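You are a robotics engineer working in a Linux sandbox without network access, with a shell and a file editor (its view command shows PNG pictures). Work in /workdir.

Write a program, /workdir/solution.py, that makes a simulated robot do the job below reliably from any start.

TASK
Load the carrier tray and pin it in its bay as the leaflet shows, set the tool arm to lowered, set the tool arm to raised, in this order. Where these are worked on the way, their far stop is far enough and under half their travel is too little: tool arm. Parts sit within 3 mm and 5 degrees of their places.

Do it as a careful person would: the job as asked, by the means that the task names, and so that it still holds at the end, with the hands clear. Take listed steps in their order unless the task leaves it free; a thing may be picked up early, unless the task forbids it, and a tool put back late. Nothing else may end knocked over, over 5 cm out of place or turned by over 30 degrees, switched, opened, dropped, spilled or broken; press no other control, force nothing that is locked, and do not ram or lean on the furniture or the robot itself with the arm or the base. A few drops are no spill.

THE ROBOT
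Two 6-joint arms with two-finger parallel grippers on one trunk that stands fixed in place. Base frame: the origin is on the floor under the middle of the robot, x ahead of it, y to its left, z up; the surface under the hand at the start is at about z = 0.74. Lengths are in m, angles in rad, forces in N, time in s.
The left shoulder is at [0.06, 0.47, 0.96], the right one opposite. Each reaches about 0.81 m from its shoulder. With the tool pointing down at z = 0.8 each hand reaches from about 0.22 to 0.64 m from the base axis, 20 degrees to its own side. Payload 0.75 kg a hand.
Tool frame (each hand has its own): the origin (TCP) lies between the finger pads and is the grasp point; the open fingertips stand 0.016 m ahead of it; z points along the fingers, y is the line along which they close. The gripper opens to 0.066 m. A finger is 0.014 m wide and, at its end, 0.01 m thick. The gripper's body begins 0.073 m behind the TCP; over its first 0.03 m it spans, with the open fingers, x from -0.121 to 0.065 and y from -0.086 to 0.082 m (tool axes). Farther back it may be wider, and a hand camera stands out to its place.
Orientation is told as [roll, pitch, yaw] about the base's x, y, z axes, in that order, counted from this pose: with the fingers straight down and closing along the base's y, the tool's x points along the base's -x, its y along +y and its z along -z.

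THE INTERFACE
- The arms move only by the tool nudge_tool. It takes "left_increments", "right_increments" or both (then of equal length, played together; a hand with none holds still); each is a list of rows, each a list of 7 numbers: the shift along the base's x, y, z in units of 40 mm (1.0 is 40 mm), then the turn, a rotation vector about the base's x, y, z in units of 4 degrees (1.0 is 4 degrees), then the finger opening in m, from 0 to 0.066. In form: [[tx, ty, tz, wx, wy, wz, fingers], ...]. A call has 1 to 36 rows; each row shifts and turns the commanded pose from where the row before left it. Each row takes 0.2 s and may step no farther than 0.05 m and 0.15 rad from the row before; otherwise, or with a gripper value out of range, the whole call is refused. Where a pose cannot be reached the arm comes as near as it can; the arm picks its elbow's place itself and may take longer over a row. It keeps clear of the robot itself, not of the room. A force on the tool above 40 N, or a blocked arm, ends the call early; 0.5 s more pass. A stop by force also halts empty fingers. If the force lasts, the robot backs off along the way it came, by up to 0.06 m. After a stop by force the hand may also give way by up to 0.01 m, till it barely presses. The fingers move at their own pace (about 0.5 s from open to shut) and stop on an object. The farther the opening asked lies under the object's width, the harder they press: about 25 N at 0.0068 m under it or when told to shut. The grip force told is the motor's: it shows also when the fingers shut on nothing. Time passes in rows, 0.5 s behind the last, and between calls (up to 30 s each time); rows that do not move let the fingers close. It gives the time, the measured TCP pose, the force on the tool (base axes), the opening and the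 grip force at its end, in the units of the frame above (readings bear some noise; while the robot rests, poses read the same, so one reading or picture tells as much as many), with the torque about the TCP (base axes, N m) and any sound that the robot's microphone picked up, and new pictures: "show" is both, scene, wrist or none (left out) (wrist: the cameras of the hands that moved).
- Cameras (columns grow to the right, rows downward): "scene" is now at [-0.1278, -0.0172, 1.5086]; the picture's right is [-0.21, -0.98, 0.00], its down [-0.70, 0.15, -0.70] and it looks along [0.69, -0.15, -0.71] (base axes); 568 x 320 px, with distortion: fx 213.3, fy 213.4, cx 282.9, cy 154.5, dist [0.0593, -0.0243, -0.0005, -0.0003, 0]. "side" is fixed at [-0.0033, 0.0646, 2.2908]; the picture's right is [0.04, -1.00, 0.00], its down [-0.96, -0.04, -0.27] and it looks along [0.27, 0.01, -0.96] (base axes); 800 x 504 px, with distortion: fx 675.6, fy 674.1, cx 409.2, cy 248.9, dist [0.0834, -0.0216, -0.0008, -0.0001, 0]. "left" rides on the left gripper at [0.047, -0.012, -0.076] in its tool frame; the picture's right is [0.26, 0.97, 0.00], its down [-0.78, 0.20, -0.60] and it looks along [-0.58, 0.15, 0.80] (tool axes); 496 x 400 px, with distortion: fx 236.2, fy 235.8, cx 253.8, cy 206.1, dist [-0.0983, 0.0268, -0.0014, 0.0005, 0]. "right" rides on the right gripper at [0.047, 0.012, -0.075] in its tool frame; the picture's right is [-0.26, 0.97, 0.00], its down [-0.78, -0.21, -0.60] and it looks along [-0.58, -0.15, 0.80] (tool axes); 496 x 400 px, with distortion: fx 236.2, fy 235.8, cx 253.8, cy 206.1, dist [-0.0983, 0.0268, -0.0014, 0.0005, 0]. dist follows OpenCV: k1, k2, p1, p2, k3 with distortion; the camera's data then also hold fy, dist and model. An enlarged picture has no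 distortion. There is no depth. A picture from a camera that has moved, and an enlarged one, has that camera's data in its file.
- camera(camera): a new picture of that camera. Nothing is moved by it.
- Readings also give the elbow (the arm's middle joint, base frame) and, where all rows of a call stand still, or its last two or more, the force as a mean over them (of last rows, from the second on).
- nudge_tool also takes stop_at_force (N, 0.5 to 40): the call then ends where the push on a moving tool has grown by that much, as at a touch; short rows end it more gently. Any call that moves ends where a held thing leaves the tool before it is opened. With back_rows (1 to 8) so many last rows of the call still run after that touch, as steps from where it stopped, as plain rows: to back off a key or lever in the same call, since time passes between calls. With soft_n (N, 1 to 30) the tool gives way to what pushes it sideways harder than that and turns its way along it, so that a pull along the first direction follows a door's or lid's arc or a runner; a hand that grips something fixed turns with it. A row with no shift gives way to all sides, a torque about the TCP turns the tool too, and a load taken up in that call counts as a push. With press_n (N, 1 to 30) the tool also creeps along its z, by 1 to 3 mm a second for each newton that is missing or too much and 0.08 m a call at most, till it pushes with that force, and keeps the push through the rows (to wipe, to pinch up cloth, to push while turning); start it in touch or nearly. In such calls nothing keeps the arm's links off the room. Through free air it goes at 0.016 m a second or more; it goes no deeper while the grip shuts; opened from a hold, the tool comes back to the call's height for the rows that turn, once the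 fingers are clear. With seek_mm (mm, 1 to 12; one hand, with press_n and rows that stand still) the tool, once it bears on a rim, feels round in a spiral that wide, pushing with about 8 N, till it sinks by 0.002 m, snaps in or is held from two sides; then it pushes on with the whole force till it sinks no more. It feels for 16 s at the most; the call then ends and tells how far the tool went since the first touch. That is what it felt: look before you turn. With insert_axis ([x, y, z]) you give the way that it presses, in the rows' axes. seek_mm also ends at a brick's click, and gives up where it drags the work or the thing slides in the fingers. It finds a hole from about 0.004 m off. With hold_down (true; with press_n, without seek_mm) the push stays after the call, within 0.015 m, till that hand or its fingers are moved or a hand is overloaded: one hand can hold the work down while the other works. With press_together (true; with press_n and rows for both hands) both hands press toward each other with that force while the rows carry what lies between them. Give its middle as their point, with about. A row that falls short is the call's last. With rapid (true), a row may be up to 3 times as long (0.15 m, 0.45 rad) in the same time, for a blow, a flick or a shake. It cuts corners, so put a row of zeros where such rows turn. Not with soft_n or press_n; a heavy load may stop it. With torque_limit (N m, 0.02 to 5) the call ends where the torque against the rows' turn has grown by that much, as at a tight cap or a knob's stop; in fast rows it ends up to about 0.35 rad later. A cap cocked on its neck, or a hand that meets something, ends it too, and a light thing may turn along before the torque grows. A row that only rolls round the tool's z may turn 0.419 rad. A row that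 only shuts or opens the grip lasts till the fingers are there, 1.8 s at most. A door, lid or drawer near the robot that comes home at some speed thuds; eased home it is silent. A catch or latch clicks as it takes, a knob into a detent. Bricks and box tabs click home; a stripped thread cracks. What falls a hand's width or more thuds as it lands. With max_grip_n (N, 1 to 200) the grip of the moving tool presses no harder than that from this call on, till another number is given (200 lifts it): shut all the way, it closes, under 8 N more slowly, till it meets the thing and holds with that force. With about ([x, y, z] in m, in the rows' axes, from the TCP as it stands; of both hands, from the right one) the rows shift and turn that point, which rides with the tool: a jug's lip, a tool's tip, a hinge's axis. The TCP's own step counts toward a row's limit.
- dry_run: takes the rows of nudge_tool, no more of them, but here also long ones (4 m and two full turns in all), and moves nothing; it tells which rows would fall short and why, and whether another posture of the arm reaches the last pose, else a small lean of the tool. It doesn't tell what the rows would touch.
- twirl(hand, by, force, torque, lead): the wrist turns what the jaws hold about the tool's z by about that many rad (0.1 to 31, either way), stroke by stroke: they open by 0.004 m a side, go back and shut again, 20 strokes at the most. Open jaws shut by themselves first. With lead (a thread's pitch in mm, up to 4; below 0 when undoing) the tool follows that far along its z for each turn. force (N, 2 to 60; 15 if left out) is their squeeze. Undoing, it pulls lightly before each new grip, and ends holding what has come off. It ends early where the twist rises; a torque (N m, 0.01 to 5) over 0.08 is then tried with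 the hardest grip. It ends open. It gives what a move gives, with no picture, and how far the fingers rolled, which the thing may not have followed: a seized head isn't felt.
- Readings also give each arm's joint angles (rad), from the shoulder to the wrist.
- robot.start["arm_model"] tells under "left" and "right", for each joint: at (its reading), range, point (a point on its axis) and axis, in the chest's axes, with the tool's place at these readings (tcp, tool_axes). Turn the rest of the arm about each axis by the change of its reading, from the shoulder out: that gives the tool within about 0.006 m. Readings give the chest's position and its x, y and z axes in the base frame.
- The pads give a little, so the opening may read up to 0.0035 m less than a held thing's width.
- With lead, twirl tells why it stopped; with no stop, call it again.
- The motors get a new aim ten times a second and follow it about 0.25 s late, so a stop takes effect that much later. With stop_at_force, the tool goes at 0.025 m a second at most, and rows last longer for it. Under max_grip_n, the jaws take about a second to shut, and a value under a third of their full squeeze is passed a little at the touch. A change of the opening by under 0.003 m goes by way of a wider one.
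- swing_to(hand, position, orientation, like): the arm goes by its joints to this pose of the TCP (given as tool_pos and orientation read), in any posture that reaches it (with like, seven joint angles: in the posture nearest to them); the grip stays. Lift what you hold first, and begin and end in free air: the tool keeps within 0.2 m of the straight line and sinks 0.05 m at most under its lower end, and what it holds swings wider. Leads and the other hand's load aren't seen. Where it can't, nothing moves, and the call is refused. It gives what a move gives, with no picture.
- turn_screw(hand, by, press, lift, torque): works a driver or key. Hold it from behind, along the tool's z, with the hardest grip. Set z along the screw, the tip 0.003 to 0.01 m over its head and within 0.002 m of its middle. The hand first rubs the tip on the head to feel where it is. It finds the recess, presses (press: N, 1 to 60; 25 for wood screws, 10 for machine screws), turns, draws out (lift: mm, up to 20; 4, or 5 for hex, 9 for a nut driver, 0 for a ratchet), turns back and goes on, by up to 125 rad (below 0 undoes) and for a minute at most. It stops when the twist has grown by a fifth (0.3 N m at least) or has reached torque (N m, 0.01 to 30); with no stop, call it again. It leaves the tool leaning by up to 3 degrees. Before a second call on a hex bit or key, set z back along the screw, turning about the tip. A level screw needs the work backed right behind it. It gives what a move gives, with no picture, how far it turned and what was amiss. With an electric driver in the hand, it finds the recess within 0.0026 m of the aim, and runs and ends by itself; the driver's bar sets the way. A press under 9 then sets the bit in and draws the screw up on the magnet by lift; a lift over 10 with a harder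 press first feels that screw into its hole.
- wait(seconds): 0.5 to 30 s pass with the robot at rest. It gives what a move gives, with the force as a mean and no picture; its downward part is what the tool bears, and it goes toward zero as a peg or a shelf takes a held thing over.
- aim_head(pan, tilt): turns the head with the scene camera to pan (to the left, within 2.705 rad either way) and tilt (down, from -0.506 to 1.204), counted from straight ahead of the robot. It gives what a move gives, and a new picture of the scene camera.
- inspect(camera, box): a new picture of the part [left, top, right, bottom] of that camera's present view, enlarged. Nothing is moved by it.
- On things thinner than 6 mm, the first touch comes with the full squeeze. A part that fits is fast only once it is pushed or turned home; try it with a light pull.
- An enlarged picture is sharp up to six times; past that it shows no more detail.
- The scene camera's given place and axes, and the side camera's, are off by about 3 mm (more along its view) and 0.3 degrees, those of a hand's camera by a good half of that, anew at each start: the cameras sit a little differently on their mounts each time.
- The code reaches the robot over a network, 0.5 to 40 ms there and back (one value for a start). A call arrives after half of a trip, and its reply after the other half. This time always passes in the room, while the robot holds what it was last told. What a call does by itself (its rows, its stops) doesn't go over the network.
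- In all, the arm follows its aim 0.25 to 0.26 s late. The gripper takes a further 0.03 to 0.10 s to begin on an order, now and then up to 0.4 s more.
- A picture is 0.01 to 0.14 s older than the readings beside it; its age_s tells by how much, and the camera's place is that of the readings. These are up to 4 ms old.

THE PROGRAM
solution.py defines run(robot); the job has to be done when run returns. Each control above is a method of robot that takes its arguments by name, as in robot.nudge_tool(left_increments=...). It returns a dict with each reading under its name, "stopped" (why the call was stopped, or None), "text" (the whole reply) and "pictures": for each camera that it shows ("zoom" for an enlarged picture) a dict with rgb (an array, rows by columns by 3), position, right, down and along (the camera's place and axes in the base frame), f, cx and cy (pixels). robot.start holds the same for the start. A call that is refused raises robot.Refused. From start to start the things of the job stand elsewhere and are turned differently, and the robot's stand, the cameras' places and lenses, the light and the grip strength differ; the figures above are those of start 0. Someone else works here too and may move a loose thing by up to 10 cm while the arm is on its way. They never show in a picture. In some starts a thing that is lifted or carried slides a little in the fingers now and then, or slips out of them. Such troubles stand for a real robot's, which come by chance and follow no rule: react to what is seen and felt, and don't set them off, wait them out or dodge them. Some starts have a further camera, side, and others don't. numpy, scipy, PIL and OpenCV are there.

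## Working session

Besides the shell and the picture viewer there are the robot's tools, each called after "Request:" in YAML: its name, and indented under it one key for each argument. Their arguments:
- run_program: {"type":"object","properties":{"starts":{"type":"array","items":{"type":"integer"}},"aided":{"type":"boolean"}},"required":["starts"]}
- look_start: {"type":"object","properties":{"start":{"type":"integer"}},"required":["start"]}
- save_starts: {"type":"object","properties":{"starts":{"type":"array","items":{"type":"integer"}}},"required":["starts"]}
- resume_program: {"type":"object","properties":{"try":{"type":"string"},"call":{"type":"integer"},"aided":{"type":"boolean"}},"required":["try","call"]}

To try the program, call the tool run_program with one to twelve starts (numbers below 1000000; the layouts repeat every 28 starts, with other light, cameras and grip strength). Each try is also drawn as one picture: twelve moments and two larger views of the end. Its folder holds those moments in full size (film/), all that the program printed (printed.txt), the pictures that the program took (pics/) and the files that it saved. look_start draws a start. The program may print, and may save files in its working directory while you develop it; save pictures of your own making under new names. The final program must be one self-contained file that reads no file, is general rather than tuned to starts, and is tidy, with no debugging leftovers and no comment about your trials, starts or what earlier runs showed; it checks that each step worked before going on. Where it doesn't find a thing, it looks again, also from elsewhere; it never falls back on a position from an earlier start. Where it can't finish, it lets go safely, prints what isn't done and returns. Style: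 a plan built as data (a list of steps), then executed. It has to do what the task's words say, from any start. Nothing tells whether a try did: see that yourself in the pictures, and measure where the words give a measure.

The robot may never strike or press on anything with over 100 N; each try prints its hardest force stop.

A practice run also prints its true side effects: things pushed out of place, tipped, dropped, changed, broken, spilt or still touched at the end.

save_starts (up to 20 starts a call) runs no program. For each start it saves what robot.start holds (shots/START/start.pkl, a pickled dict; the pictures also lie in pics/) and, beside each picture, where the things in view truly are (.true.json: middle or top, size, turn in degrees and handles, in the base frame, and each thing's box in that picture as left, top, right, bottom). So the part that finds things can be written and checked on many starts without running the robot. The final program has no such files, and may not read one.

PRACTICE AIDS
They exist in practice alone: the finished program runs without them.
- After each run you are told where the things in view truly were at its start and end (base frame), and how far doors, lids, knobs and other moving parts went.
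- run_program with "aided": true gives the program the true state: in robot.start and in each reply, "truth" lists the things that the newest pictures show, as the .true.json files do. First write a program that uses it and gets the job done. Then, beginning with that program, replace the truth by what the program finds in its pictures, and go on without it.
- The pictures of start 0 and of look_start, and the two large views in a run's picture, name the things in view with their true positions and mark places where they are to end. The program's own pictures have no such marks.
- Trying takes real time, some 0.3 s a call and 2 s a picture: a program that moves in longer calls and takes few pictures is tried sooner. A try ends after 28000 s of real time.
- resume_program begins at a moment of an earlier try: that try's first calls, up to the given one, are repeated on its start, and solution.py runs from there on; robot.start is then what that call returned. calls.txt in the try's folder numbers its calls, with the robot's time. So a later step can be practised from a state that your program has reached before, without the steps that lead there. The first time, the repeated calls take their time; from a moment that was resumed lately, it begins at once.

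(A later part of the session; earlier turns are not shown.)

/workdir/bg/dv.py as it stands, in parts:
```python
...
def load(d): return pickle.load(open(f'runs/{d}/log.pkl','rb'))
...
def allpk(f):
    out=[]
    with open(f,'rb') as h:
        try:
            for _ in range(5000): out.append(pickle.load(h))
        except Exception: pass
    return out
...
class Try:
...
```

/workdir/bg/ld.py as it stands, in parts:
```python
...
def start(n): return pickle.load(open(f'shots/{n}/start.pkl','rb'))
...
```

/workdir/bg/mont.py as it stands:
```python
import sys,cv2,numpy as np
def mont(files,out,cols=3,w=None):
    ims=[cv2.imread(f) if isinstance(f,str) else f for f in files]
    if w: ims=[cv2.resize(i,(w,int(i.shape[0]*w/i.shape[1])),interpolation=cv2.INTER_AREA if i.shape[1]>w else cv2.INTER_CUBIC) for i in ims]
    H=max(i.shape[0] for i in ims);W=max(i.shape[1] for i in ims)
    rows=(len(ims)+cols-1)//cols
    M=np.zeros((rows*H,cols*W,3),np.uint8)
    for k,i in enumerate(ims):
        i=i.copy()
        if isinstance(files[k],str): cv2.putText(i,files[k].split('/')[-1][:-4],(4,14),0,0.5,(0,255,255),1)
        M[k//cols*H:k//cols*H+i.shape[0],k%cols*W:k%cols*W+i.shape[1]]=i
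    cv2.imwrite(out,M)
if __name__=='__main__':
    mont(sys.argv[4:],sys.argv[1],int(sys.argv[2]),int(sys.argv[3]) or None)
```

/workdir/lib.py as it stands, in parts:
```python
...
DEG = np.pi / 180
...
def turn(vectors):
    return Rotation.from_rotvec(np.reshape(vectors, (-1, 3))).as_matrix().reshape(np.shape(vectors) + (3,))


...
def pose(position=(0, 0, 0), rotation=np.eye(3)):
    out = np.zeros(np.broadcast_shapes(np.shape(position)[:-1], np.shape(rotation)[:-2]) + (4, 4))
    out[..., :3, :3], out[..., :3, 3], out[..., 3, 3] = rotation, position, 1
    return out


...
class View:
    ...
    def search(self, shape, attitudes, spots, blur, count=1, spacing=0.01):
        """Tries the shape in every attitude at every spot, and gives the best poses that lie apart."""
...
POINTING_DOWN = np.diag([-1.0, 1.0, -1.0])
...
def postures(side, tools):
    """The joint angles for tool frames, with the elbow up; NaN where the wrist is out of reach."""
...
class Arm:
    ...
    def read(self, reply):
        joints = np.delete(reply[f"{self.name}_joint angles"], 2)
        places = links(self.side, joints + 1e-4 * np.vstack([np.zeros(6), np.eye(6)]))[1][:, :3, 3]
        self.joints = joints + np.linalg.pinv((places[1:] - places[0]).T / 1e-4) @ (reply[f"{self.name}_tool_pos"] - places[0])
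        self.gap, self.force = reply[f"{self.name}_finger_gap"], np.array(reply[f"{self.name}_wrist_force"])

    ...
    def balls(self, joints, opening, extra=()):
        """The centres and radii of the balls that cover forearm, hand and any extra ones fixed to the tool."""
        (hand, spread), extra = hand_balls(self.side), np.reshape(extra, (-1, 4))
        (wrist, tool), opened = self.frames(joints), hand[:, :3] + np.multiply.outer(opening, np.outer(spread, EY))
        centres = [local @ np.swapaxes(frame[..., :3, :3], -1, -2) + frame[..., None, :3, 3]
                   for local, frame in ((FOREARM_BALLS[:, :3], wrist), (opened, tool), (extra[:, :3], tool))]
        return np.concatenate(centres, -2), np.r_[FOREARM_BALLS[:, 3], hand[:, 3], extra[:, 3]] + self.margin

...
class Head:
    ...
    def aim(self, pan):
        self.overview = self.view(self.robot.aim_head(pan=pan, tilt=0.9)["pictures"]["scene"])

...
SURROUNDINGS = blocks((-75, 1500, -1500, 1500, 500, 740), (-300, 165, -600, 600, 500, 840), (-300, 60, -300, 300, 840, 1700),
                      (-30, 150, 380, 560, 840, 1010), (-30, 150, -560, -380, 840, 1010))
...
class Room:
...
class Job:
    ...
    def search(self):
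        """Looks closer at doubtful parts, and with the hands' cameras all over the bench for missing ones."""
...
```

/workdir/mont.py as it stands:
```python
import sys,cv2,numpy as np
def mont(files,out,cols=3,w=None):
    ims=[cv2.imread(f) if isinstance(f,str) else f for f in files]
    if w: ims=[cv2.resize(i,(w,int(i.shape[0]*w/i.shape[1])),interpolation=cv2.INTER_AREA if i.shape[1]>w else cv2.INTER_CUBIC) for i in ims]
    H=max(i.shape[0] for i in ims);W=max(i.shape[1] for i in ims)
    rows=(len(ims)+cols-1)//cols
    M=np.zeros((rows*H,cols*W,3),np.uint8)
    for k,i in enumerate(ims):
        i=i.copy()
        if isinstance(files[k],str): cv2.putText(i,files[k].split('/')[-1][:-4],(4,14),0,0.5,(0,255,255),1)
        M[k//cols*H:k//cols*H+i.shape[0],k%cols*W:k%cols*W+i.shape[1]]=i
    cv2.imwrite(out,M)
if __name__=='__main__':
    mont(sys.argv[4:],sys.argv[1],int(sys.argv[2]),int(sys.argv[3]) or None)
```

```bash
cd /workdir; cat > t65.py <<'E'
from dv import *
import sys,glob
np.set_printoptions(precision=3,suppress=True,linewidth=220)
T=Try('030_start170'); hand='right'; side=-1; aim=None
for i,(n,k,r) in enumerate(T.log):
    if n=='swing_to' and k['hand']==hand: aim=pose(k['position'],Rotation.from_euler('xyz',k['orientation']).as_matrix()@POINTING_DOWN)
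    if n=='nudge_tool' and f'{hand}_increments' in k:
        for j,row in enumerate(k[f'{hand}_increments']):
            row=np.array(row); aim=pose(aim[:3,3]+row[:3]*.04,turn(row[3:6]*4*DEG)@aim[:3,:3])
            if i in (292,294): print(i,j,aim[:3,3],postures(side,aim))
        if i in (292,294): print({x:r[x] for x in r if x not in T.log[1][2]},r['time_s'],T.log[i-1][2]['time_s'])
print(T.start['arm_model']['right'])
E
timeout 100 python3 t65.py; cat > t66.py <<'E'
from dv import allpk,Counter
import glob,re
C=Counter()
for d in sorted(glob.glob('runs/02[6-9]*')+glob.glob('runs/030*')):
    for i,(n,k,r) in enumerate(allpk(d+'/log.pk')):
        if isinstance(r,dict):
            for x in r:
                C[x]+=1
                if 'reach' in x: print(d,i,x,r[x])
print(C)
E
timeout 500 python3 t66.py
```

```text
292 0 [0.374 0.039 0.876] [ 1.071  0.882  0.804 -0.165  1.309  1.123]
292 1 [0.37  0.038 0.895] [ 1.076  0.855  0.787 -0.164  1.352  1.122]
292 2 [0.364 0.035 0.921] [ 1.086  0.819  0.771 -0.172  1.405  1.086]
292 3 [0.365 0.035 0.918] [ 1.095  0.817  0.79  -0.201  1.388  0.967]
292 4 [0.365 0.035 0.915] [ 1.104  0.811  0.815 -0.23   1.364  0.849]
292 5 [0.365 0.035 0.913] [ 1.111  0.809  0.828 -0.252  1.355  0.755]
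292 6 [0.364 0.035 0.91 ] [ 1.118  0.806  0.845 -0.275  1.342  0.662]
292 7 [0.364 0.034 0.908] [ 1.124  0.801  0.866 -0.297  1.325  0.569]
292 8 [0.364 0.034 0.907] [ 1.131  0.799  0.879 -0.319  1.315  0.48 ]
292 9 [0.364 0.034 0.905] [ 1.138  0.796  0.895 -0.34   1.302  0.391]
292 10 [0.364 0.034 0.903] [ 1.144  0.791  0.914 -0.362  1.287  0.303]
292 11 [0.363 0.033 0.902] [ 1.15   0.789  0.927 -0.382  1.277  0.219]
292 12 [0.363 0.033 0.9  ] [ 1.157  0.786  0.942 -0.402  1.266  0.135]
292 13 [0.362 0.033 0.899] [ 1.163  0.782  0.959 -0.423  1.251  0.053]
292 14 [0.362 0.033 0.897] [ 1.171  0.779  0.978 -0.451  1.237 -0.066]
292 15 [0.361 0.033 0.895] [ 1.18   0.774  1.002 -0.479  1.218 -0.182]
292 16 [0.36  0.033 0.894] [ 1.188  0.77   1.02  -0.506  1.204 -0.293]
292 17 [0.359 0.034 0.892] [ 1.196  0.766  1.042 -0.533  1.186 -0.403]
292 18 [0.358 0.034 0.891] [ 1.204  0.763  1.059 -0.558  1.173 -0.507]
292 19 [0.357 0.034 0.889] [ 1.212  0.758  1.079 -0.583  1.157 -0.61 ]
292 20 [0.356 0.035 0.888] [ 1.219  0.755  1.096 -0.607  1.144 -0.708]
292 21 [0.354 0.035 0.887] [ 1.226  0.751  1.115 -0.63   1.129 -0.805]
292 22 [0.353 0.035 0.886] [ 1.233  0.748  1.13  -0.653  1.117 -0.897]
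292 23 [0.352 0.036 0.885] [ 1.24   0.744  1.148 -0.675  1.103 -0.988]
292 24 [0.35  0.036 0.884] [ 1.246  0.742  1.162 -0.695  1.092 -1.073]
292 25 [0.349 0.037 0.883] [ 1.252  0.738  1.178 -0.716  1.079 -1.158]
292 26 [0.348 0.038 0.882] [ 1.258  0.736  1.191 -0.733  1.069 -1.23 ]
292 27 [0.346 0.038 0.882] [ 1.263  0.733  1.204 -0.75   1.059 -1.301]
292 28 [0.345 0.039 0.881] [ 1.267  0.731  1.215 -0.765  1.05  -1.363]
292 29 [0.344 0.039 0.88 ] [ 1.272  0.729  1.227 -0.78   1.041 -1.425]
292 30 [0.342 0.036 0.847] [ 1.276  0.784  1.238 -0.8    1.022 -1.461]
292 31 [0.342 0.036 0.834] [ 1.276  0.807  1.242 -0.813  1.004 -1.435]
292 32 [0.342 0.036 0.823] [ 1.276  0.827  1.245 -0.823  0.988 -1.416]
292 33 [0.342 0.036 0.815] [ 1.276  0.84   1.247 -0.83   0.977 -1.403]
292 34 [0.342 0.036 0.815] [ 1.276  0.84   1.247 -0.83   0.977 -1.403]
{'right hand out of reach, approached as far as the arm can': "row 33 (row 33: the arm would meet the robot's body; short by 0.01 m and 0.0 rad)", "right joints allow a turn about the tool's z of": [4.363, -1.571]} 861.5 841.6
294 0 [0.342 0.035 0.819] [ 1.277  0.835  1.245 -0.832  0.989 -1.4  ]
294 1 [0.342 0.034 0.813] [ 1.278  0.851  1.24  -0.838  0.993 -1.389]
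294 2 [0.342 0.034 0.806] [ 1.279  0.867  1.234 -0.844  0.995 -1.378]
294 3 [0.35  0.034 0.801] [ 1.263  0.881  1.225 -0.848  0.975 -1.384]
294 4 [0.355 0.034 0.795] [ 1.255  0.896  1.216 -0.852  0.966 -1.39 ]
294 5 [0.359 0.034 0.79 ] [ 1.247  0.91   1.205 -0.855  0.958 -1.392]
294 6 [0.363 0.034 0.785] [ 1.239  0.925  1.195 -0.858  0.95  -1.393]
294 7 [0.363 0.034 0.785] [ 1.239  0.925  1.195 -0.858  0.95  -1.393]
runs/027_start58 284 right hand out of reach, approached as far as the arm can row 33 (row 33: the arm would meet the robot's body; short by 0.007 m and 0.0 rad)
runs/030_start170 292 right hand out of reach, approached as far as the arm can row 33 (row 33: the arm would meet the robot's body; short by 0.01 m and 0.0 rad)
runs/030_start170 294 right hand out of reach, approached as far as the arm can row 2 (row 2: the arm would meet the robot's body; short by 0.004 m and 0.0 rad)
Counter({'stopped': 16402, 'truth': 16402, 'pictures': 16402, 'time_s': 11156, 'left_tool_pos': 11156, 'left_orientation': 11156, 'left_wrist_force': 11156, 'left_wrist_torque': 11156, 'left_finger_gap': 11156, 'left_grip_force': 11156, 'left_joint angles': 11156, 'left_elbow': 11156, 'right_tool_pos': 11156, 'right_orientation': 11156, 'right_wrist_force': 11156, 'right_wrist_torque': 11156, 'right_finger_gap': 11156, 'right_grip_force': 11156, 'right_joint angles': 11156, 'right_elbow': 11156, 'chest position': 11156, 'chest axes': 11156, 'head pan, tilt': 11156, "left joints allow a turn about the tool's z of": 6633, "right joints allow a turn about the tool's z of": 4059, 'taken': 2409, 'left_mean force': 1269, 'right_mean force': 1269, '5.93 times; it has an f, cx and cy of its own': 218, '5.94 times; it has an f, cx and cy of its own': 164, '5.92 times; it has an f, cx and cy of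 its own': 134, 'hardest press of base, trunk or arm so far': 128, 'stops so far': 128, '2.92 times; it has an f, cx and cy of its own': 89, '0.90 times; it has an f, cx and cy of its own': 65, '2.93 times; it has an f, cx and cy of its own': 59, '2.91 times; it has an f, cx and cy of its own': 51, 'arm_model': 40, '5.82 times; it has an f, cx and cy of its own': 39, '2.06 times; it has an f, cx and cy of its own': 38, 'heard': 36, '5.83 times; it has an f, cx and cy of its own': 36, '2.94 times; it has an f, cx and cy of its own': 33, '5.91 times; it has an f, cx and cy of its own': 29, '3.90 times; it has an f, cx and cy of its own': 28, '2.62 times; it has an f, cx and cy of its own': 27, '2.03 times; it has an f, cx and cy of its own': 26, '2.11 times; it has an f, cx and cy of its own': 26, '2.61 times; it has an f, cx and cy of its own': 25, '2.02 times; it has an f, cx and cy of its own': 24, '2.05 times; it has an f, cx and cy of its own': 24, '2.04 times; it has an f, cx and cy of its own': 24, '2.09 times; it has an f, cx and cy of its own': 23, '2.08 times; it has an f, cx and cy of its own': 23, '4.64 times; it has an f, cx and cy of its own': 23, '2.10 times; it has an f, cx and cy of its own': 22, '2.01 times; it has an f, cx and cy of its own': 21, '5.25 times; it has an f, cx and cy of its own': 21, '2.07 times; it has an f, cx and cy of its own': 20, '2.65 times; it has an f, cx and cy of its own': 20, '2.66 times; it has an f, cx and cy of its own': 20, '2.63 times; it has an f, cx and cy of its own': 20, '2.69 times; it has an f, cx and cy of its own': 18, '2.64 times; it has an f, cx and cy of its own': 18, '2.60 times; it has an f, cx and cy of its own': 17, '2.14 times; it has an f, cx and cy of its own': 17, '4.85 times; it has an f, cx and cy of its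 own': 17, '5.84 times; it has an f, cx and cy of its own': 17, '2.00 times; it has an f, cx and cy of its own': 16, '2.15 times; it has an f, cx and cy of its own': 16, '2.58 times; it has an f, cx and cy of its own': 15, '5.71 times; it has an f, cx and cy of its own': 15, '4.16 times; it has an f, cx and cy of its own': 15, '4.92 times; it has an f, cx and cy of its own': 15, '4.22 times; it has an f, cx and cy of its own': 15, '5.51 times; it has an f, cx and cy of its own': 14, '2.56 times; it has an f, cx and cy of its own': 14, '2.12 times; it has an f, cx and cy of its own': 14, '1.90 times; it has an f, cx and cy of its own': 14, '5.85 times; it has an f, cx and cy of its own': 14, '2.68 times; it has an f, cx and cy of its own': 13, '2.70 times; it has an f, cx and cy of its own': 13, '5.33 times; it has an f, cx and cy of its own': 13, '5.17 times; it has an f, cx and cy of its own': 13, '1.91 times; it has an f, cx and cy of its own': 13, '2.67 times; it has an f, cx and cy of its own': 12, '2.13 times; it has an f, cx and cy of its own': 12, '4.33 times; it has an f, cx and cy of its own': 12, '2.57 times; it has an f, cx and cy of its own': 12, '1.94 times; it has an f, cx and cy of its own': 12, '4.38 times; it has an f, cx and cy of its own': 12, '5.62 times; it has an f, cx and cy of its own': 12, '2.71 times; it has an f, cx and cy of its own': 11, '1.98 times; it has an f, cx and cy of its own': 11, '2.54 times; it has an f, cx and cy of its own': 11, '2.59 times; it has an f, cx and cy of its own': 11, '1.99 times; it has an f, cx and cy of its own': 11, '2.16 times; it has an f, cx and cy of its own': 11, '4.47 times; it has an f, cx and cy of its own': 11, '1.97 times; it has an f, cx and cy of its own': 10, '3.86 times; it has an f, cx and cy of its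 own': 10, '2.19 times; it has an f, cx and cy of its own': 10, '4.21 times; it has an f, cx and cy of its own': 10, '4.01 times; it has an f, cx and cy of its own': 10, '4.00 times; it has an f, cx and cy of its own': 10, '5.61 times; it has an f, cx and cy of its own': 9, '1.89 times; it has an f, cx and cy of its own': 9, '2.50 times; it has an f, cx and cy of its own': 9, '4.94 times; it has an f, cx and cy of its own': 9, '2.17 times; it has an f, cx and cy of its own': 9, '4.52 times; it has an f, cx and cy of its own': 9, '1.88 times; it has an f, cx and cy of its own': 9, '1.96 times; it has an f, cx and cy of its own': 9, '5.81 times; it has an f, cx and cy of its own': 8, '5.90 times; it has an f, cx and cy of its own': 8, '2.21 times; it has an f, cx and cy of its own': 8, '2.18 times; it has an f, cx and cy of its own': 8, '3.69 times; it has an f, cx and cy of its own': 8, '3.95 times; it has an f, cx and cy of its own': 8, '2.90 times; it has an f, cx and cy of its own': 8, '4.87 times; it has an f, cx and cy of its own': 8, '1.95 times; it has an f, cx and cy of its own': 8, '2.73 times; it has an f, cx and cy of its own': 8, '4.44 times; it has an f, cx and cy of its own': 8, '5.42 times; it has an f, cx and cy of its own': 8, '5.26 times; it has an f, cx and cy of its own': 8, '5.43 times; it has an f, cx and cy of its own': 8, '4.11 times; it has an f, cx and cy of its own': 7, '1.51 times; it has an f, cx and cy of its own': 7, '3.68 times; it has an f, cx and cy of its own': 7, '5.02 times; it has an f, cx and cy of its own': 7, '5.54 times; it has an f, cx and cy of its own': 7, '1.86 times; it has an f, cx and cy of its own': 7, '4.32 times; it has an f, cx and cy of its own': 7, '2.20 times; it has an f, cx and cy of its own': 7, '3.87 times; it has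 an f, cx and cy of its own': 7, '1.84 times; it has an f, cx and cy of its own': 7, '1.92 times; it has an f, cx and cy of its own': 7, '1.48 times; it has an f, cx and cy of its own': 7, '1.93 times; it has an f, cx and cy of its own': 7, '2.55 times; it has an f, cx and cy of its own': 7, '4.34 times; it has an f, cx and cy of its own': 7, '5.60 times; it has an f, cx and cy of its own': 7, '1.56 times; it has an f, cx and cy of its own': 6, '1.50 times; it has an f, cx and cy of its own': 6, '3.63 times; it has an f, cx and cy of its own': 6, '1.70 times; it has an f, cx and cy of its own': 6, '2.23 times; it has an f, cx and cy of its own': 6, '4.45 times; it has an f, cx and cy of its own': 6, '5.27 times; it has an f, cx and cy of its own': 6, '1.85 times; it has an f, cx and cy of its own': 6, '4.77 times; it has an f, cx and cy of its own': 6, '1.73 times; it has an f, cx and cy of its own': 6, '5.52 times; it has an f, cx and cy of its own': 6, '4.51 times; it has an f, cx and cy of its own': 6, '4.70 times; it has an f, cx and cy of its own': 6, '5.72 times; it has an f, cx and cy of its own': 6, '4.07 times; it has an f, cx and cy of its own': 5, '1.72 times; it has an f, cx and cy of its own': 5, '1.52 times; it has an f, cx and cy of its own': 5, '4.57 times; it has an f, cx and cy of its own': 5, '1.87 times; it has an f, cx and cy of its own': 5, '1.80 times; it has an f, cx and cy of its own': 5, '2.52 times; it has an f, cx and cy of its own': 5, '4.02 times; it has an f, cx and cy of its own': 5, '2.95 times; it has an f, cx and cy of its own': 5, '4.40 times; it has an f, cx and cy of its own': 5, '4.73 times; it has an f, cx and cy of its own': 5, '5.95 times; it has an f, cx and cy of its own': 5, '1.76 times; it has an f, cx and cy of its own': 5,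 '3.66 times; it has an f, cx and cy of its own': 5, '3.93 times; it has an f, cx and cy of its own': 5, '2.89 times; it has an f, cx and cy of its own': 5, '2.78 times; it has an f, cx and cy of its own': 5, '4.59 times; it has an f, cx and cy of its own': 5, '5.10 times; it has an f, cx and cy of its own': 5, '3.65 times; it has an f, cx and cy of its own': 5, '3.98 times; it has an f, cx and cy of its own': 4, '2.72 times; it has an f, cx and cy of its own': 4, '5.74 times; it has an f, cx and cy of its own': 4, '1.83 times; it has an f, cx and cy of its own': 4, '1.62 times; it has an f, cx and cy of its own': 4, '4.28 times; it has an f, cx and cy of its own': 4, '5.55 times; it has an f, cx and cy of its own': 4, '2.31 times; it has an f, cx and cy of its own': 4, '2.74 times; it has an f, cx and cy of its own': 4, '1.74 times; it has an f, cx and cy of its own': 4, '3.30 times; it has an f, cx and cy of its own': 4, '3.57 times; it has an f, cx and cy of its own': 4, '5.07 times; it has an f, cx and cy of its own': 4, '2.27 times; it has an f, cx and cy of its own': 4, '3.91 times; it has an f, cx and cy of its own': 4, '4.58 times; it has an f, cx and cy of its own': 4, '1.81 times; it has an f, cx and cy of its own': 4, '4.53 times; it has an f, cx and cy of its own': 4, '4.24 times; it has an f, cx and cy of its own': 4, '5.44 times; it has an f, cx and cy of its own': 4, '1.54 times; it has an f, cx and cy of its own': 4, '3.72 times; it has an f, cx and cy of its own': 4, '4.39 times; it has an f, cx and cy of its own': 4, '2.51 times; it has an f, cx and cy of its own': 4, '2.85 times; it has an f, cx and cy of its own': 4, '1.77 times; it has an f, cx and cy of its own': 4, '2.53 times; it has an f, cx and cy of its own': 4, '3.92 times; it has an f, cx and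 cy of its own': 4, '5.34 times; it has an f, cx and cy of its own': 4, '5.00 times; it has an f, cx and cy of its own': 4, '3.41 times; it has an f, cx and cy of its own': 4, '4.78 times; it has an f, cx and cy of its own': 4, '3.55 times; it has an f, cx and cy of its own': 3, '5.35 times; it has an f, cx and cy of its own': 3, '2.80 times; it has an f, cx and cy of its own': 3, '5.70 times; it has an f, cx and cy of its own': 3, '4.23 times; it has an f, cx and cy of its own': 3, '5.18 times; it has an f, cx and cy of its own': 3, '1.71 times; it has an f, cx and cy of its own': 3, '3.54 times; it has an f, cx and cy of its own': 3, '2.34 times; it has an f, cx and cy of its own': 3, '2.83 times; it has an f, cx and cy of its own': 3, '1.58 times; it has an f, cx and cy of its own': 3, '1.43 times; it has an f, cx and cy of its own': 3, '1.79 times; it has an f, cx and cy of its own': 3, '2.88 times; it has an f, cx and cy of its own': 3, '4.05 times; it has an f, cx and cy of its own': 3, '5.24 times; it has an f, cx and cy of its own': 3, '2.48 times; it has an f, cx and cy of its own': 3, '2.25 times; it has an f, cx and cy of its own': 3, '3.20 times; it has an f, cx and cy of its own': 3, '4.41 times; it has an f, cx and cy of its own': 3, '1.82 times; it has an f, cx and cy of its own': 3, 'right hand out of reach, approached as far as the arm can': 3, '1.53 times; it has an f, cx and cy of its own': 3, '2.87 times; it has an f, cx and cy of its own': 3, '1.66 times; it has an f, cx and cy of its own': 3, '2.47 times; it has an f, cx and cy of its own': 3, '4.18 times; it has an f, cx and cy of its own': 3, '4.71 times; it has an f, cx and cy of its own': 3, '4.17 times; it has an f, cx and cy of its own': 3, '2.76 times; it has an f, cx and cy of its own': 3, '5.64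 times; it has an f, cx and cy of its own': 3, '3.37 times; it has an f, cx and cy of its own': 3, '2.22 times; it has an f, cx and cy of its own': 3, '3.77 times; it has an f, cx and cy of its own': 3, '3.74 times; it has an f, cx and cy of its own': 3, '1.57 times; it has an f, cx and cy of its own': 3, '3.39 times; it has an f, cx and cy of its own': 3, '4.66 times; it has an f, cx and cy of its own': 3, '4.27 times; it has an f, cx and cy of its own': 3, '5.63 times; it has an f, cx and cy of its own': 3, '3.60 times; it has an f, cx and cy of its own': 3, '3.64 times; it has an f, cx and cy of its own': 3, '3.48 times; it has an f, cx and cy of its own': 2, '3.83 times; it has an f, cx and cy of its own': 2, '4.72 times; it has an f, cx and cy of its own': 2, '4.29 times; it has an f, cx and cy of its own': 2, '1.78 times; it has an f, cx and cy of its own': 2, '2.81 times; it has an f, cx and cy of its own': 2, '1.47 times; it has an f, cx and cy of its own': 2, '4.46 times; it has an f, cx and cy of its own': 2, '2.44 times; it has an f, cx and cy of its own': 2, '2.35 times; it has an f, cx and cy of its own': 2, '1.28 times; it has an f, cx and cy of its own': 2, '1.46 times; it has an f, cx and cy of its own': 2, '1.42 times; it has an f, cx and cy of its own': 2, '1.27 times; it has an f, cx and cy of its own': 2, '3.14 times; it has an f, cx and cy of its own': 2, '2.28 times; it has an f, cx and cy of its own': 2, 'stopped in row 5 (left hand)': 2, '2.40 times; it has an f, cx and cy of its own': 2, '1.44 times; it has an f, cx and cy of its own': 2, '4.03 times; it has an f, cx and cy of its own': 2, '2.32 times; it has an f, cx and cy of its own': 2, '2.24 times; it has an f, cx and cy of its own': 2, '1.34 times; it has an f, cx and cy of its own': 2, '2.45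 times; it has an f, cx and cy of its own': 2, '3.79 times; it has an f, cx and cy of its own': 2, '2.75 times; it has an f, cx and cy of its own': 2, '2.26 times; it has an f, cx and cy of its own': 2, '1.31 times; it has an f, cx and cy of its own': 2, '2.38 times; it has an f, cx and cy of its own': 2, '1.33 times; it has an f, cx and cy of its own': 2, '3.59 times; it has an f, cx and cy of its own': 2, '1.35 times; it has an f, cx and cy of its own': 2, '2.49 times; it has an f, cx and cy of its own': 2, '4.65 times; it has an f, cx and cy of its own': 2, '5.23 times; it has an f, cx and cy of its own': 2, '3.51 times; it has an f, cx and cy of its own': 2, '1.75 times; it has an f, cx and cy of its own': 2, '2.39 times; it has an f, cx and cy of its own': 2, '1.39 times; it has an f, cx and cy of its own': 2, '2.42 times; it has an f, cx and cy of its own': 2, '1.36 times; it has an f, cx and cy of its own': 2, '1.59 times; it has an f, cx and cy of its own': 2, '1.55 times; it has an f, cx and cy of its own': 2, '3.78 times; it has an f, cx and cy of its own': 2, '5.19 times; it has an f, cx and cy of its own': 2, 'the left forearm leant on something, up to 11 N': 2, '2.77 times; it has an f, cx and cy of its own': 2, '3.26 times; it has an f, cx and cy of its own': 2, '3.61 times; it has an f, cx and cy of its own': 2, '3.19 times; it has an f, cx and cy of its own': 2, '3.45 times; it has an f, cx and cy of its own': 2, '2.41 times; it has an f, cx and cy of its own': 2, '5.16 times; it has an f, cx and cy of its own': 2, '1.41 times; it has an f, cx and cy of its own': 1, '5.13 times; it has an f, cx and cy of its own': 1, '3.11 times; it has an f, cx and cy of its own': 1, '3.32 times; it has an f, cx and cy of its own': 1, '3.43 times; it has an f, cx and cy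 of its own': 1, '3.62 times; it has an f, cx and cy of its own': 1, '4.99 times; it has an f, cx and cy of its own': 1, '2.46 times; it has an f, cx and cy of its own': 1, '3.13 times; it has an f, cx and cy of its own': 1, '0.96 times; it has an f, cx and cy of its own': 1, '5.09 times; it has an f, cx and cy of its own': 1, '3.89 times; it has an f, cx and cy of its own': 1, '1.64 times; it has an f, cx and cy of its own': 1, '3.27 times; it has an f, cx and cy of its own': 1, '5.08 times; it has an f, cx and cy of its own': 1, '3.23 times; it has an f, cx and cy of its own': 1, '5.04 times; it has an f, cx and cy of its own': 1, '3.85 times; it has an f, cx and cy of its own': 1, '4.09 times; it has an f, cx and cy of its own': 1, '3.67 times; it has an f, cx and cy of its own': 1, '4.95 times; it has an f, cx and cy of its own': 1, '5.37 times; it has an f, cx and cy of its own': 1, '2.29 times; it has an f, cx and cy of its own': 1, '1.13 times; it has an f, cx and cy of its own': 1, 'stopped in row 29 (left hand)': 1, '3.50 times; it has an f, cx and cy of its own': 1, '4.08 times; it has an f, cx and cy of its own': 1, '4.35 times; it has an f, cx and cy of its own': 1, '5.76 times; it has an f, cx and cy of its own': 1, '3.71 times; it has an f, cx and cy of its own': 1, '1.63 times; it has an f, cx and cy of its own': 1, '3.70 times; it has an f, cx and cy of its own': 1, '3.97 times; it has an f, cx and cy of its own': 1, '1.69 times; it has an f, cx and cy of its own': 1, '1.49 times; it has an f, cx and cy of its own': 1, '3.82 times; it has an f, cx and cy of its own': 1, '1.11 times; it has an f, cx and cy of its own': 1, '3.76 times; it has an f, cx and cy of its own': 1, '1.26 times; it has an f, cx and cy of its own': 1, 'stopped in row 9 (left hand)':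 1, '4.04 times; it has an f, cx and cy of its own': 1, '1.38 times; it has an f, cx and cy of its own': 1, '1.68 times; it has an f, cx and cy of its own': 1, '2.82 times; it has an f, cx and cy of its own': 1, '2.97 times; it has an f, cx and cy of its own': 1, '1.60 times; it has an f, cx and cy of its own': 1, '3.44 times; it has an f, cx and cy of its own': 1, '2.86 times; it has an f, cx and cy of its own': 1, 'the left forearm leant on something, up to 9 N': 1, 'the left forearm leant on something, up to 12 N': 1, 'the left forearm leant on something, up to 10 N': 1, 'the left forearm leant on something, up to 13 N': 1, 'the left forearm leant on something, up to 14 N': 1, 'the left forearm leant on something, up to 42 N': 1, 'the left wrist leant on something, up to 17 N': 1, 'the left wrist leant on something, up to 13 N': 1, '5.36 times; it has an f, cx and cy of its own': 1, '3.75 times; it has an f, cx and cy of its own': 1, 'stopped in row 1 (left hand)': 1, '1.45 times; it has an f, cx and cy of its own': 1, '4.12 times; it has an f, cx and cy of its own': 1, '4.80 times; it has an f, cx and cy of its own': 1, '5.67 times; it has an f, cx and cy of its own': 1, '3.40 times; it has an f, cx and cy of its own': 1, '3.34 times; it has an f, cx and cy of its own': 1, '3.04 times; it has an f, cx and cy of its own': 1, '5.32 times; it has an f, cx and cy of its own': 1, '2.33 times; it has an f, cx and cy of its own': 1, '3.38 times; it has an f, cx and cy of its own': 1, '1.32 times; it has an f, cx and cy of its own': 1, '4.84 times; it has an f, cx and cy of its own': 1, '3.08 times; it has an f, cx and cy of its own': 1, '3.29 times; it has an f, cx and cy of its own': 1, '5.45 times; it has an f, cx and cy of its own': 1, '5.96 times; it has an f, cx and cy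 of its own': 1, '1.30 times; it has an f, cx and cy of its own': 1})Traceback (most recent call last):
  File "/workdir/t65.py", line 11, in <module>
    if i in (292,294): print({x:r[x] for x in r if x not in T.log[1][2]},r['time_s'],T.log[i-1][2]['time_s'])
                                                                                     ~~~~~~~~~~~~~^^^^^^^^^^
KeyError: 'time_s'
```

```bash
cd /workdir; cat > t66.py <<'E'
from dv import *
import glob,re
np.set_printoptions(precision=1,suppress=True,linewidth=220)
out=[]
for d in sorted(glob.glob('runs/02[3-9]*')+glob.glob('runs/030*')):
    log=allpk(d+'/log.pk') if glob.glob(d+'/log.pk') else []; aim={}; last=None
    for i,(n,k,r) in enumerate(log):
        if not isinstance(r,dict): continue
        for x in r:
            if 'reach' in x or 'leant' in x: print(d,i,x,str(r[x])[:100])
        if 'hardest press of base, trunk or arm so far' in r: last=r['hardest press of base, trunk or arm so far'],r['stops so far']
        if n=='swing_to': aim[k['hand']]=pose(k['position'],Rotation.from_euler('xyz',k['orientation']).as_matrix()@POINTING_DOWN)
        for hand in ('left','right'):
            if n=='nudge_tool' and f'{hand}_increments' in k and hand in aim:
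                key=[x for x in r if 'reach' in x]; bad=int(r[key[0]].split()[1]) if key else 99
                for j,row in enumerate(k[f'{hand}_increments']):
                    row=np.array(row); a=aim[hand]=pose(aim[hand][:3,3]+row[:3]*.04,turn(row[3:6]*4*DEG)@aim[hand][:3,:3])
                    if j+1<=bad: out.append((d,i,j,hand,a,j+1==bad,row[6]))
                if key or r['stopped']: del aim[hand]
    if last: print(d,last)
pickle.dump(out,open('aims.pkl','wb')); print(len(out))
E
timeout 550 python3 t66.py | cut -c1-220
```

```text
runs/023_start2 297 right hand out of reach, approached as far as the arm can row 33 (row 33: the arm would meet the robot's body; short by 0.011 m and 0.0 rad)
runs/027_start58 284 right hand out of reach, approached as far as the arm can row 33 (row 33: the arm would meet the robot's body; short by 0.007 m and 0.0 rad)
runs/029_start153 236 the left forearm leant on something, up to 9 N 
runs/029_start153 237 the left forearm leant on something, up to 11 N 
runs/029_start153 238 the left forearm leant on something, up to 12 N 
runs/029_start153 239 the left forearm leant on something, up to 10 N 
runs/029_start153 240 the left forearm leant on something, up to 11 N 
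runs/029_start153 241 the left forearm leant on something, up to 13 N 
runs/029_start153 242 the left forearm leant on something, up to 14 N 
runs/029_start153 243 the left forearm leant on something, up to 42 N 
runs/029_start153 244 the left wrist leant on something, up to 17 N 
runs/029_start153 245 the left wrist leant on something, up to 13 N 
runs/029_start153 ('64 N', 1)
runs/030_start170 292 right hand out of reach, approached as far as the arm can row 33 (row 33: the arm would meet the robot's body; short by 0.01 m and 0.0 rad)
runs/030_start170 294 right hand out of reach, approached as far as the arm can row 2 (row 2: the arm would meet the robot's body; short by 0.004 m and 0.0 rad)
166656
```

```bash
cd /workdir; cat > t67.py <<'E'
from dv import *
np.set_printoptions(precision=1,suppress=True,linewidth=220)
out=pickle.load(open('aims.pkl','rb')); T=Try('030_start170'); R=Room(T)
for arm in R.arms:
    arm.margin=0
    o=[x for x in out if x[3]==arm.name]; A=np.array([x[4] for x in o]); q=postures(arm.side,A); ok=np.isfinite(q).all(1)
    o=[x for x,k in zip(o,ok) if k]; q=q[ok]; bad=np.array([x[5] for x in o])
    for b in (1,2,3,4):
        res=[]
        for s in range(0,len(q),3000):
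            c,r=arm.balls(q[s:s+3000],0.022); F,h=SURROUNDINGS[b]
            d=np.linalg.norm(np.maximum(np.abs(c-F[:3,3])-h,0),axis=-1)-r; j=d.argmin(1); res.append(np.c_[d.min(1),j,c[np.arange(len(j)),j]])
        res=np.vstack(res); print(arm.name,'box',b); seen=set()
        for k in list(np.flatnonzero(bad))+list(np.argsort(res[:,0])):
            if (o[k][0],bad[k]) in seen: continue
            seen.add((o[k][0],bad[k])); print('   ',o[k][:3],bad[k],round(res[k,0]*1e3,1),int(res[k,1]),res[k,2:]*1e3)
            if len(seen)>(7 if b<3 else 3): break
k=[x for x in out if x[5]][-2]; c,r=arm.balls(postures(-1,k[4]),.022)
for j in np.argsort(c[:,0]-r)[:10]: print(j,c[j]*1e3,r[j]*1e3)
E
timeout 250 python3 t67.py
```

```text
left box 1
    ('runs/030_start187', 330, 1) False 11.4 63 [161.7   3.  860.4]
    ('runs/028_start112', 319, 5) False 12.0 64 [159.6 -17.6 861. ]
    ('runs/026_start75', 318, 2) False 12.1 63 [162.5   4.7 861.1]
    ('runs/030_start173', 323, 0) False 15.2 64 [167.8  -4.6 864.1]
    ('runs/026_start67', 319, 6) False 18.3 63 [157.3   4.8 867.3]
    ('runs/028_start117', 323, 0) False 18.6 64 [166.   -6.6 867.6]
    ('runs/024_start1019', 183, 6) False 20.6 65 [186.4 -75.3 860.4]
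    ('runs/027_start108', 395, 0) False 23.0 63 [167.8   9.2 871.9]
left box 2
    ('runs/026_start76', 108, 25) False -0.6 5 [ 104.4  172.  1075.9]
    ('runs/030_start187', 28, 2) False -0.1 5 [ 104.9  196.4 1120.6]
    ('runs/026_start67', 27, 10) False 10.0 5 [ 115.   274.9 1195.7]
    ('runs/026_start75', 176, 8) False 11.9 5 [ 116.9  192.  1103.4]
    ('runs/027_start59', 28, 9) False 13.5 5 [ 118.5  296.2 1213.3]
    ('runs/029_start152', 271, 8) False 13.8 5 [ 118.8  184.5 1084.4]
    ('runs/028_start113', 26, 7) False 14.1 5 [ 119.1  197.1 1119.3]
    ('runs/027_start66', 219, 2) False 15.2 5 [ 120.2  298.4 1215.1]
left box 3
    ('runs/029_start156', 24, 13) False 20.0 45 [184.  539.3 940.8]
    ('runs/026_start80', 22, 30) False 22.2 0 [ 197.   394.3 1050.8]
    ('runs/027_start108', 20, 35) False 22.7 0 [ 198.5  396.6 1049.7]
    ('runs/024_start6013', 14, 32) False 28.6 0 [ 195.   381.1 1061.8]
left box 4
    ('runs/026_start76', 108, 25) False 175.8 30 [ 189.6 -194.4  939.9]
    ('runs/028_start113', 72, 0) False 196.1 30 [ 235.1 -187.9  941. ]
    ('runs/029_start152', 308, 1) False 208.5 65 [ 263.9 -194.8  973.7]
    ('runs/029_start163', 72, 0) False 211.8 30 [ 239.6 -172.7  924. ]
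right box 1
    ('runs/023_start2', 297, 32) True 7.9 65 [181.9  45.9 833.6]
    ('runs/027_start58', 284, 32) True 11.9 65 [185.9  43.9 833.5]
    ('runs/030_start170', 292, 32) True 9.7 65 [183.7  49.3 836. ]
    ('runs/023_start2', 297, 31) False 8.5 66 [182.   18.  843.9]
    ('runs/030_start170', 292, 31) False 11.0 66 [183.9  21.3 846.5]
    ('runs/027_start58', 284, 31) False 12.5 65 [186.   44.  844.6]
    ('runs/027_start74', 233, 8) False 13.3 65 [ 187.3 -138.2  824.7]
    ('runs/026_start82', 329, 0) False 18.3 64 [164.8  -9.1 867.3]
right box 2
    ('runs/023_start2', 297, 32) True 35.3 5 [ 140.3 -203.8 1110.4]
    ('runs/027_start58', 284, 32) True 37.9 5 [ 142.9 -204.7 1110.4]
    ('runs/030_start170', 292, 32) True 36.1 5 [ 141.1 -203.3 1109.6]
    ('runs/024_start3013', 312, 8) False 4.7 5 [ 109.7 -217.6 1141.8]
    ('runs/029_start157', 171, 7) False 4.7 5 [ 109.7 -269.8 1182.8]
    ('runs/027_start59', 202, 8) False 5.5 5 [ 110.5 -199.5 1116.1]
    ('runs/028_start121', 280, 8) False 12.0 5 [ 117.  -199.9 1109.3]
    ('runs/030_start177', 282, 8) False 12.2 5 [ 117.2 -198.8 1107.2]
right box 3
    ('runs/023_start2', 297, 32) True 284.8 31 [260.  102.2 890.6]
    ('runs/027_start58', 284, 32) True 287.9 31 [264.3 100.5 889.9]
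    ('runs/030_start170', 292, 32) True 282.9 31 [262.  105.  893.5]
    ('runs/029_start156', 329, 1) False 191.4 42 [215.6 185.3 933.9]
right box 4
    ('runs/023_start2', 297, 32) True 157.8 5 [ 140.3 -203.8 1110.4]
    ('runs/027_start58', 284, 32) True 157.1 5 [ 142.9 -204.7 1110.4]
    ('runs/030_start170', 292, 32) True 157.9 5 [ 141.1 -203.3 1109.6]
    ('runs/029_start147', 72, 6) False 23.7 66 [ 157.9 -348.3  935.7]
5 [ 142.9 -204.7 1110.4] 45.0
4 [ 158.5 -154.8 1080.8] 45.0
3 [ 171.4 -113.3 1056.2] 45.0
2 [ 184.4  -71.8 1031.5] 45.0
1 [ 196.1  -34.4 1009.3] 40.0
0 [205.1  -5.4 992.1] 40.0
70 [212.8  27.8 975.7] 37.0
65 [185.9  43.9 833.5] 9.000000000000002
66 [186.1  15.9 833. ] 9.000000000000002
62 [202.7  29.7 853.7] 24.0
```

```bash
cd /workdir; cat > t68.py <<'E'
import glob,re,numpy as np
go=[];ap=[]
for d in sorted(glob.glob('runs/02[6-9]*')+glob.glob('runs/030*')):
    if d.endswith(('start170','start153','start58')): continue
    step='';L=open(d+'/dev.txt').read().split('\n')
    for k,l in enumerate(L):
        if 'STEP' in l: step=l.split('STEP')[1][:14]
        m=re.search(r'(go|approach) miss \[([^\]]*)\]',l)
        if m:
            v=np.array(m[2].split(),float); n=np.linalg.norm(v)
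            if m[1]=='go' and 'tool' not in step+'l' and 'raise' not in step and 'lower' not in step: go.append((round(n,1),d[5:],l[:70],step))
            if m[1]=='approach' and 'approach' not in L[k+1]: ap.append((round(n,1),d[5:],l[:60],step))
for a in (go,ap):
    print(len(a),np.percentile([x[0] for x in a],[50,90,99]))
    for x in sorted(a,reverse=True)[:12]: print(x)
E
python3 t68.py; grep -A25 "^\[28[0-4] " runs/027_start58/dev.txt | grep -v parts | cut -c1-140 | head -30
```

```text
3513 [1.7   3.9   8.376]
(np.float64(19.4), '026_start78', '[437 1411s]     go miss [ 3.6  4.9 18.4] [ 0.8 -0.7  0.1] F [ -9.6 -16', ' pin the tray ')
(np.float64(12.7), '029_start148', '[399 1379s]     go miss [ 2.3 -4.1 11.8] [-0.9 -0.9 -0.1] F [-4.1  9. ', ' pin the tray ')
(np.float64(11.3), '027_start63', '[314 1179s]     go miss [ -1.9   3.1 -10.7] [ 1.   0.5 -0.1] F [-1.   ', ' load coil 6 6')
(np.float64(11.1), '026_start78', '[283 1034s]     go miss [-6.   7.3  5.9] [ 0.4 -1.1  1.4] F [ 8.4 14.2', ' load coil 6 6')
(np.float64(11.0), '026_start78', '[447 1441s]     go miss [1.2 5.5 9.5] [ 1.4 -0.5 -0.2] F [-4.7 -7.8  3', ' pin the tray ')
(np.float64(10.4), '026_start67', '[366 1197s]     go miss [ 0.2 -1.  10.3] [-0.3 -0.3 -0.1] F [-7.8 12. ', ' pin the tray ')
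(np.float64(10.2), '026_start67', '[367 1200s]     go miss [-1.5 -1.  10. ] [-0.1 -0.1 -0.2] F [-11.1  12', ' pin the tray ')
(np.float64(10.1), '027_start74', '[446 1488s]     go miss [ 0.2  1.2 10. ] [ 0.5 -0.2  0.1] F [ -8.7 -16', ' pin the tray ')
(np.float64(10.0), '027_start74', '[448 1493s]     go miss [ 0.8 -0.1 10. ] [-0.1 -0.2 -0.3] F [-10.4 -17', ' pin the tray ')
(np.float64(10.0), '026_start78', '[442 1427s]     go miss [-0.7  4.3  9. ] [ 0.7  0.1 -0.2] F [ -9.4 -11', ' pin the tray ')
(np.float64(9.9), '026_start78', '[441 1424s]     go miss [1.2 3.8 9.1] [ 0.8 -0.5 -0.1] F [-3.2 -5.2  2', ' pin the tray ')
(np.float64(9.8), '027_start74', '[447 1490s]     go miss [-0.8  1.3  9.7] [ 0.2  0.  -0.3] F [-12.7 -18', ' pin the tray ')
651 [0.9  1.6  2.95]
(np.float64(5.0), '026_start78', '[434 1406s]     approach miss [-2.1 -1.9 -4.1] joints [ 2.2 ', ' pin the tray ')
(np.float64(4.4), '028_start111', '[365 1100s]     approach miss [-1.4 -1.5 -3.9] joints [ 0.4 ', ' pin the tray ')
(np.float64(4.3), '030_start190', '[294 940s]     approach miss [-1.2  0.1 -4.1] joints [-1.2  ', ' load coil 6 6')
(np.float64(3.9), '029_start157', '[346 1139s]     approach miss [-1.   1.5 -3.5] joints [ 0.3 ', ' bring the tra')
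(np.float64(3.5), '030_start187', '[363 999s]     approach miss [ 1.   1.4 -3. ] joints [-2.4  ', ' pin the tray ')
(np.float64(3.3), '030_start187', '[243 756s]     approach miss [-2.3  1.5 -1.9] joints [-0.9  ', ' load coil 5 6')
(np.float64(3.0), '027_start66', '[305 1141s]     approach miss [-0.8  1.  -2.7] joints [ 0.7 ', ' bring the tra')
(np.float64(2.9), '028_start112', '[303 1028s]     approach miss [-1.   0.9 -2.6] joints [ 0.9 ', ' bring the tra')
(np.float64(2.8), '029_start147', '[385 1303s]     approach miss [ 0.8 -1.5  2.2] joints [ 0.5 ', ' pin the tray ')
(np.float64(2.7), '029_start155', '[133 536s]     approach miss [0.1 2.  1.8] joints [ 0.7 -0.1', ' load coil 3 6')
(np.float64(2.7), '028_start121', '[384 1155s]     approach miss [-0.8  0.4 -2.6] joints [-0.1 ', ' pin the tray ')
(np.float64(2.7), '027_start108', '[374 1245s]     approach miss [-0.5  1.  -2.5] joints [-0.2 ', ' bring the tra')
[280 1101s]     go miss [ 0.4 -0.1 -0.7] [-0.2 -0.1 -0.1] F [2.2 1.7 3.3]
[281 1102s]     go miss [0.5 0.9 4.6] [ 0.3 -0.3 -0. ] F [-2.1 -2.3  5.3]
[283 1104s]   grip 0.022 gap 21.9
[284 1105s]     go miss [ 0.1 -0.4 -4.2] [-0.4  0.3  0.1] F [ 0.3  0.3 -4.1]
[284 1105s] STEP load coil 6 6
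[284 1125s]   hop red coil right relay 9.4 from [442.7 9.4 753.8|-65.6 -65.6 71.6] to [389.3 -11.7 750.0|-0.0 -0.0 -120.0] lean 45 w 0.0065 
[287 1138s]     go miss [ 0.1  0.5 10. ] [-0.2  0.2  0.9] F [-4.  -9.4  2.8]
[288 1140s]     measure red coil 0.8 0.98 moved [0.1 -0.5 0.7|0.9 -0.2 -0.5]
[289 1141s]     go miss [ 0.2 -0.2  4. ] [-0.4  0.2  0.5] F [-5.  -9.7  3.5]
[290 1142s]     approach miss [-0.1  1.   2.6] joints [ 0.4 -5.8  2.7 -0.5 -3.3 -8.2]
[291 1143s]     approach miss [-1.   0.1  0.1] joints [ 1.4 -0.1 -1.4  4.3  3.3 -6.2]
[292 1144s]   grip 0.0 gap 5.3
[293 1145s]     go miss [-1.9 -0.4  7.1] [ 0.5  0.7 -1.1] F [ 3.9  9.2 -4.6]
[294 1146s]     hold 0.82 0.86 moved [0.6 -0.9 -1.4|-0.3 -0.6 0.4] vs grasp [-0.6 -0.8 -1.0|-0.4 -0.2 0.2]
[297 1154s]     hold 0.79 0.86 moved [0.1 0.5 -0.4|0.8 0.2 0.1] vs grasp [-0.5 -0.3 -1.4|0.3 0.0 0.2]
[298 1155s]     go miss [2.5 3.3 2.2] [ 0.6 -0.8 -0.2] F [0.  0.6 3.2]
[299 1157s]     approach miss [-0.4 -0.8 -0.5] joints [ 1.9  0.6  4.2 -5.9  1.7 -1.2]
[300 1158s]     go miss [0.7 0.  1.5] [ 0.2 -0.2 -0.2] F [-2.4 -6.8  3.1]
[302 1160s]   grip 0.022 gap 22.1
[303 1161s]     go miss [2.1 2.7 5.8] [ 0.4 -0.9 -0.7] F [ 1.4 -0.2 -4.2]
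[303 1161s] STEP load coil 6 6
[303 1162s]   hop red coil left final 1.9 from [390.0 -12.9 750.0|-0.0 -0.0 -120.0] to [469.4 232.3 752.1|-0.5 -0.4 121.3] lean 15 w 0.0065 
[309 1180s]     go miss [ 1.  -0.8  1.7] [-0.1  0.1  0.1] F [-6.8 11.8  1.4]
[310 1181s]     measure red coil 0.75 1.0 moved [0.4 0.0 0.8|0.3 -0.3 -0.1]
[311 1183s]     go miss [-0.3 -0.  -0.6] [ 0.2 -0.1 -0. ] F [-7.2 12.   2.5]
[312 1184s]   grip 0.0 gap 5.1
[313 1185s]     go miss [-1.4 -0.  -4.8] [ 0.5  0.5 -0.1] F [-0.1 -0.1 -5.7]
[314 1186s]     hold 0.89 0.79 moved [0.5 1.2 -0.3|0.6 0.4 -0.0] vs grasp [1.1 0.4 0.1|0.4 0.2 0.0]
[316 1192s]     hold 0.88 0.79 moved [0.1 -0.3 0.1|-0.3 0.1 0.3] vs grasp [1.2 0.0 0.2|0.1 0.3 0.3]
```

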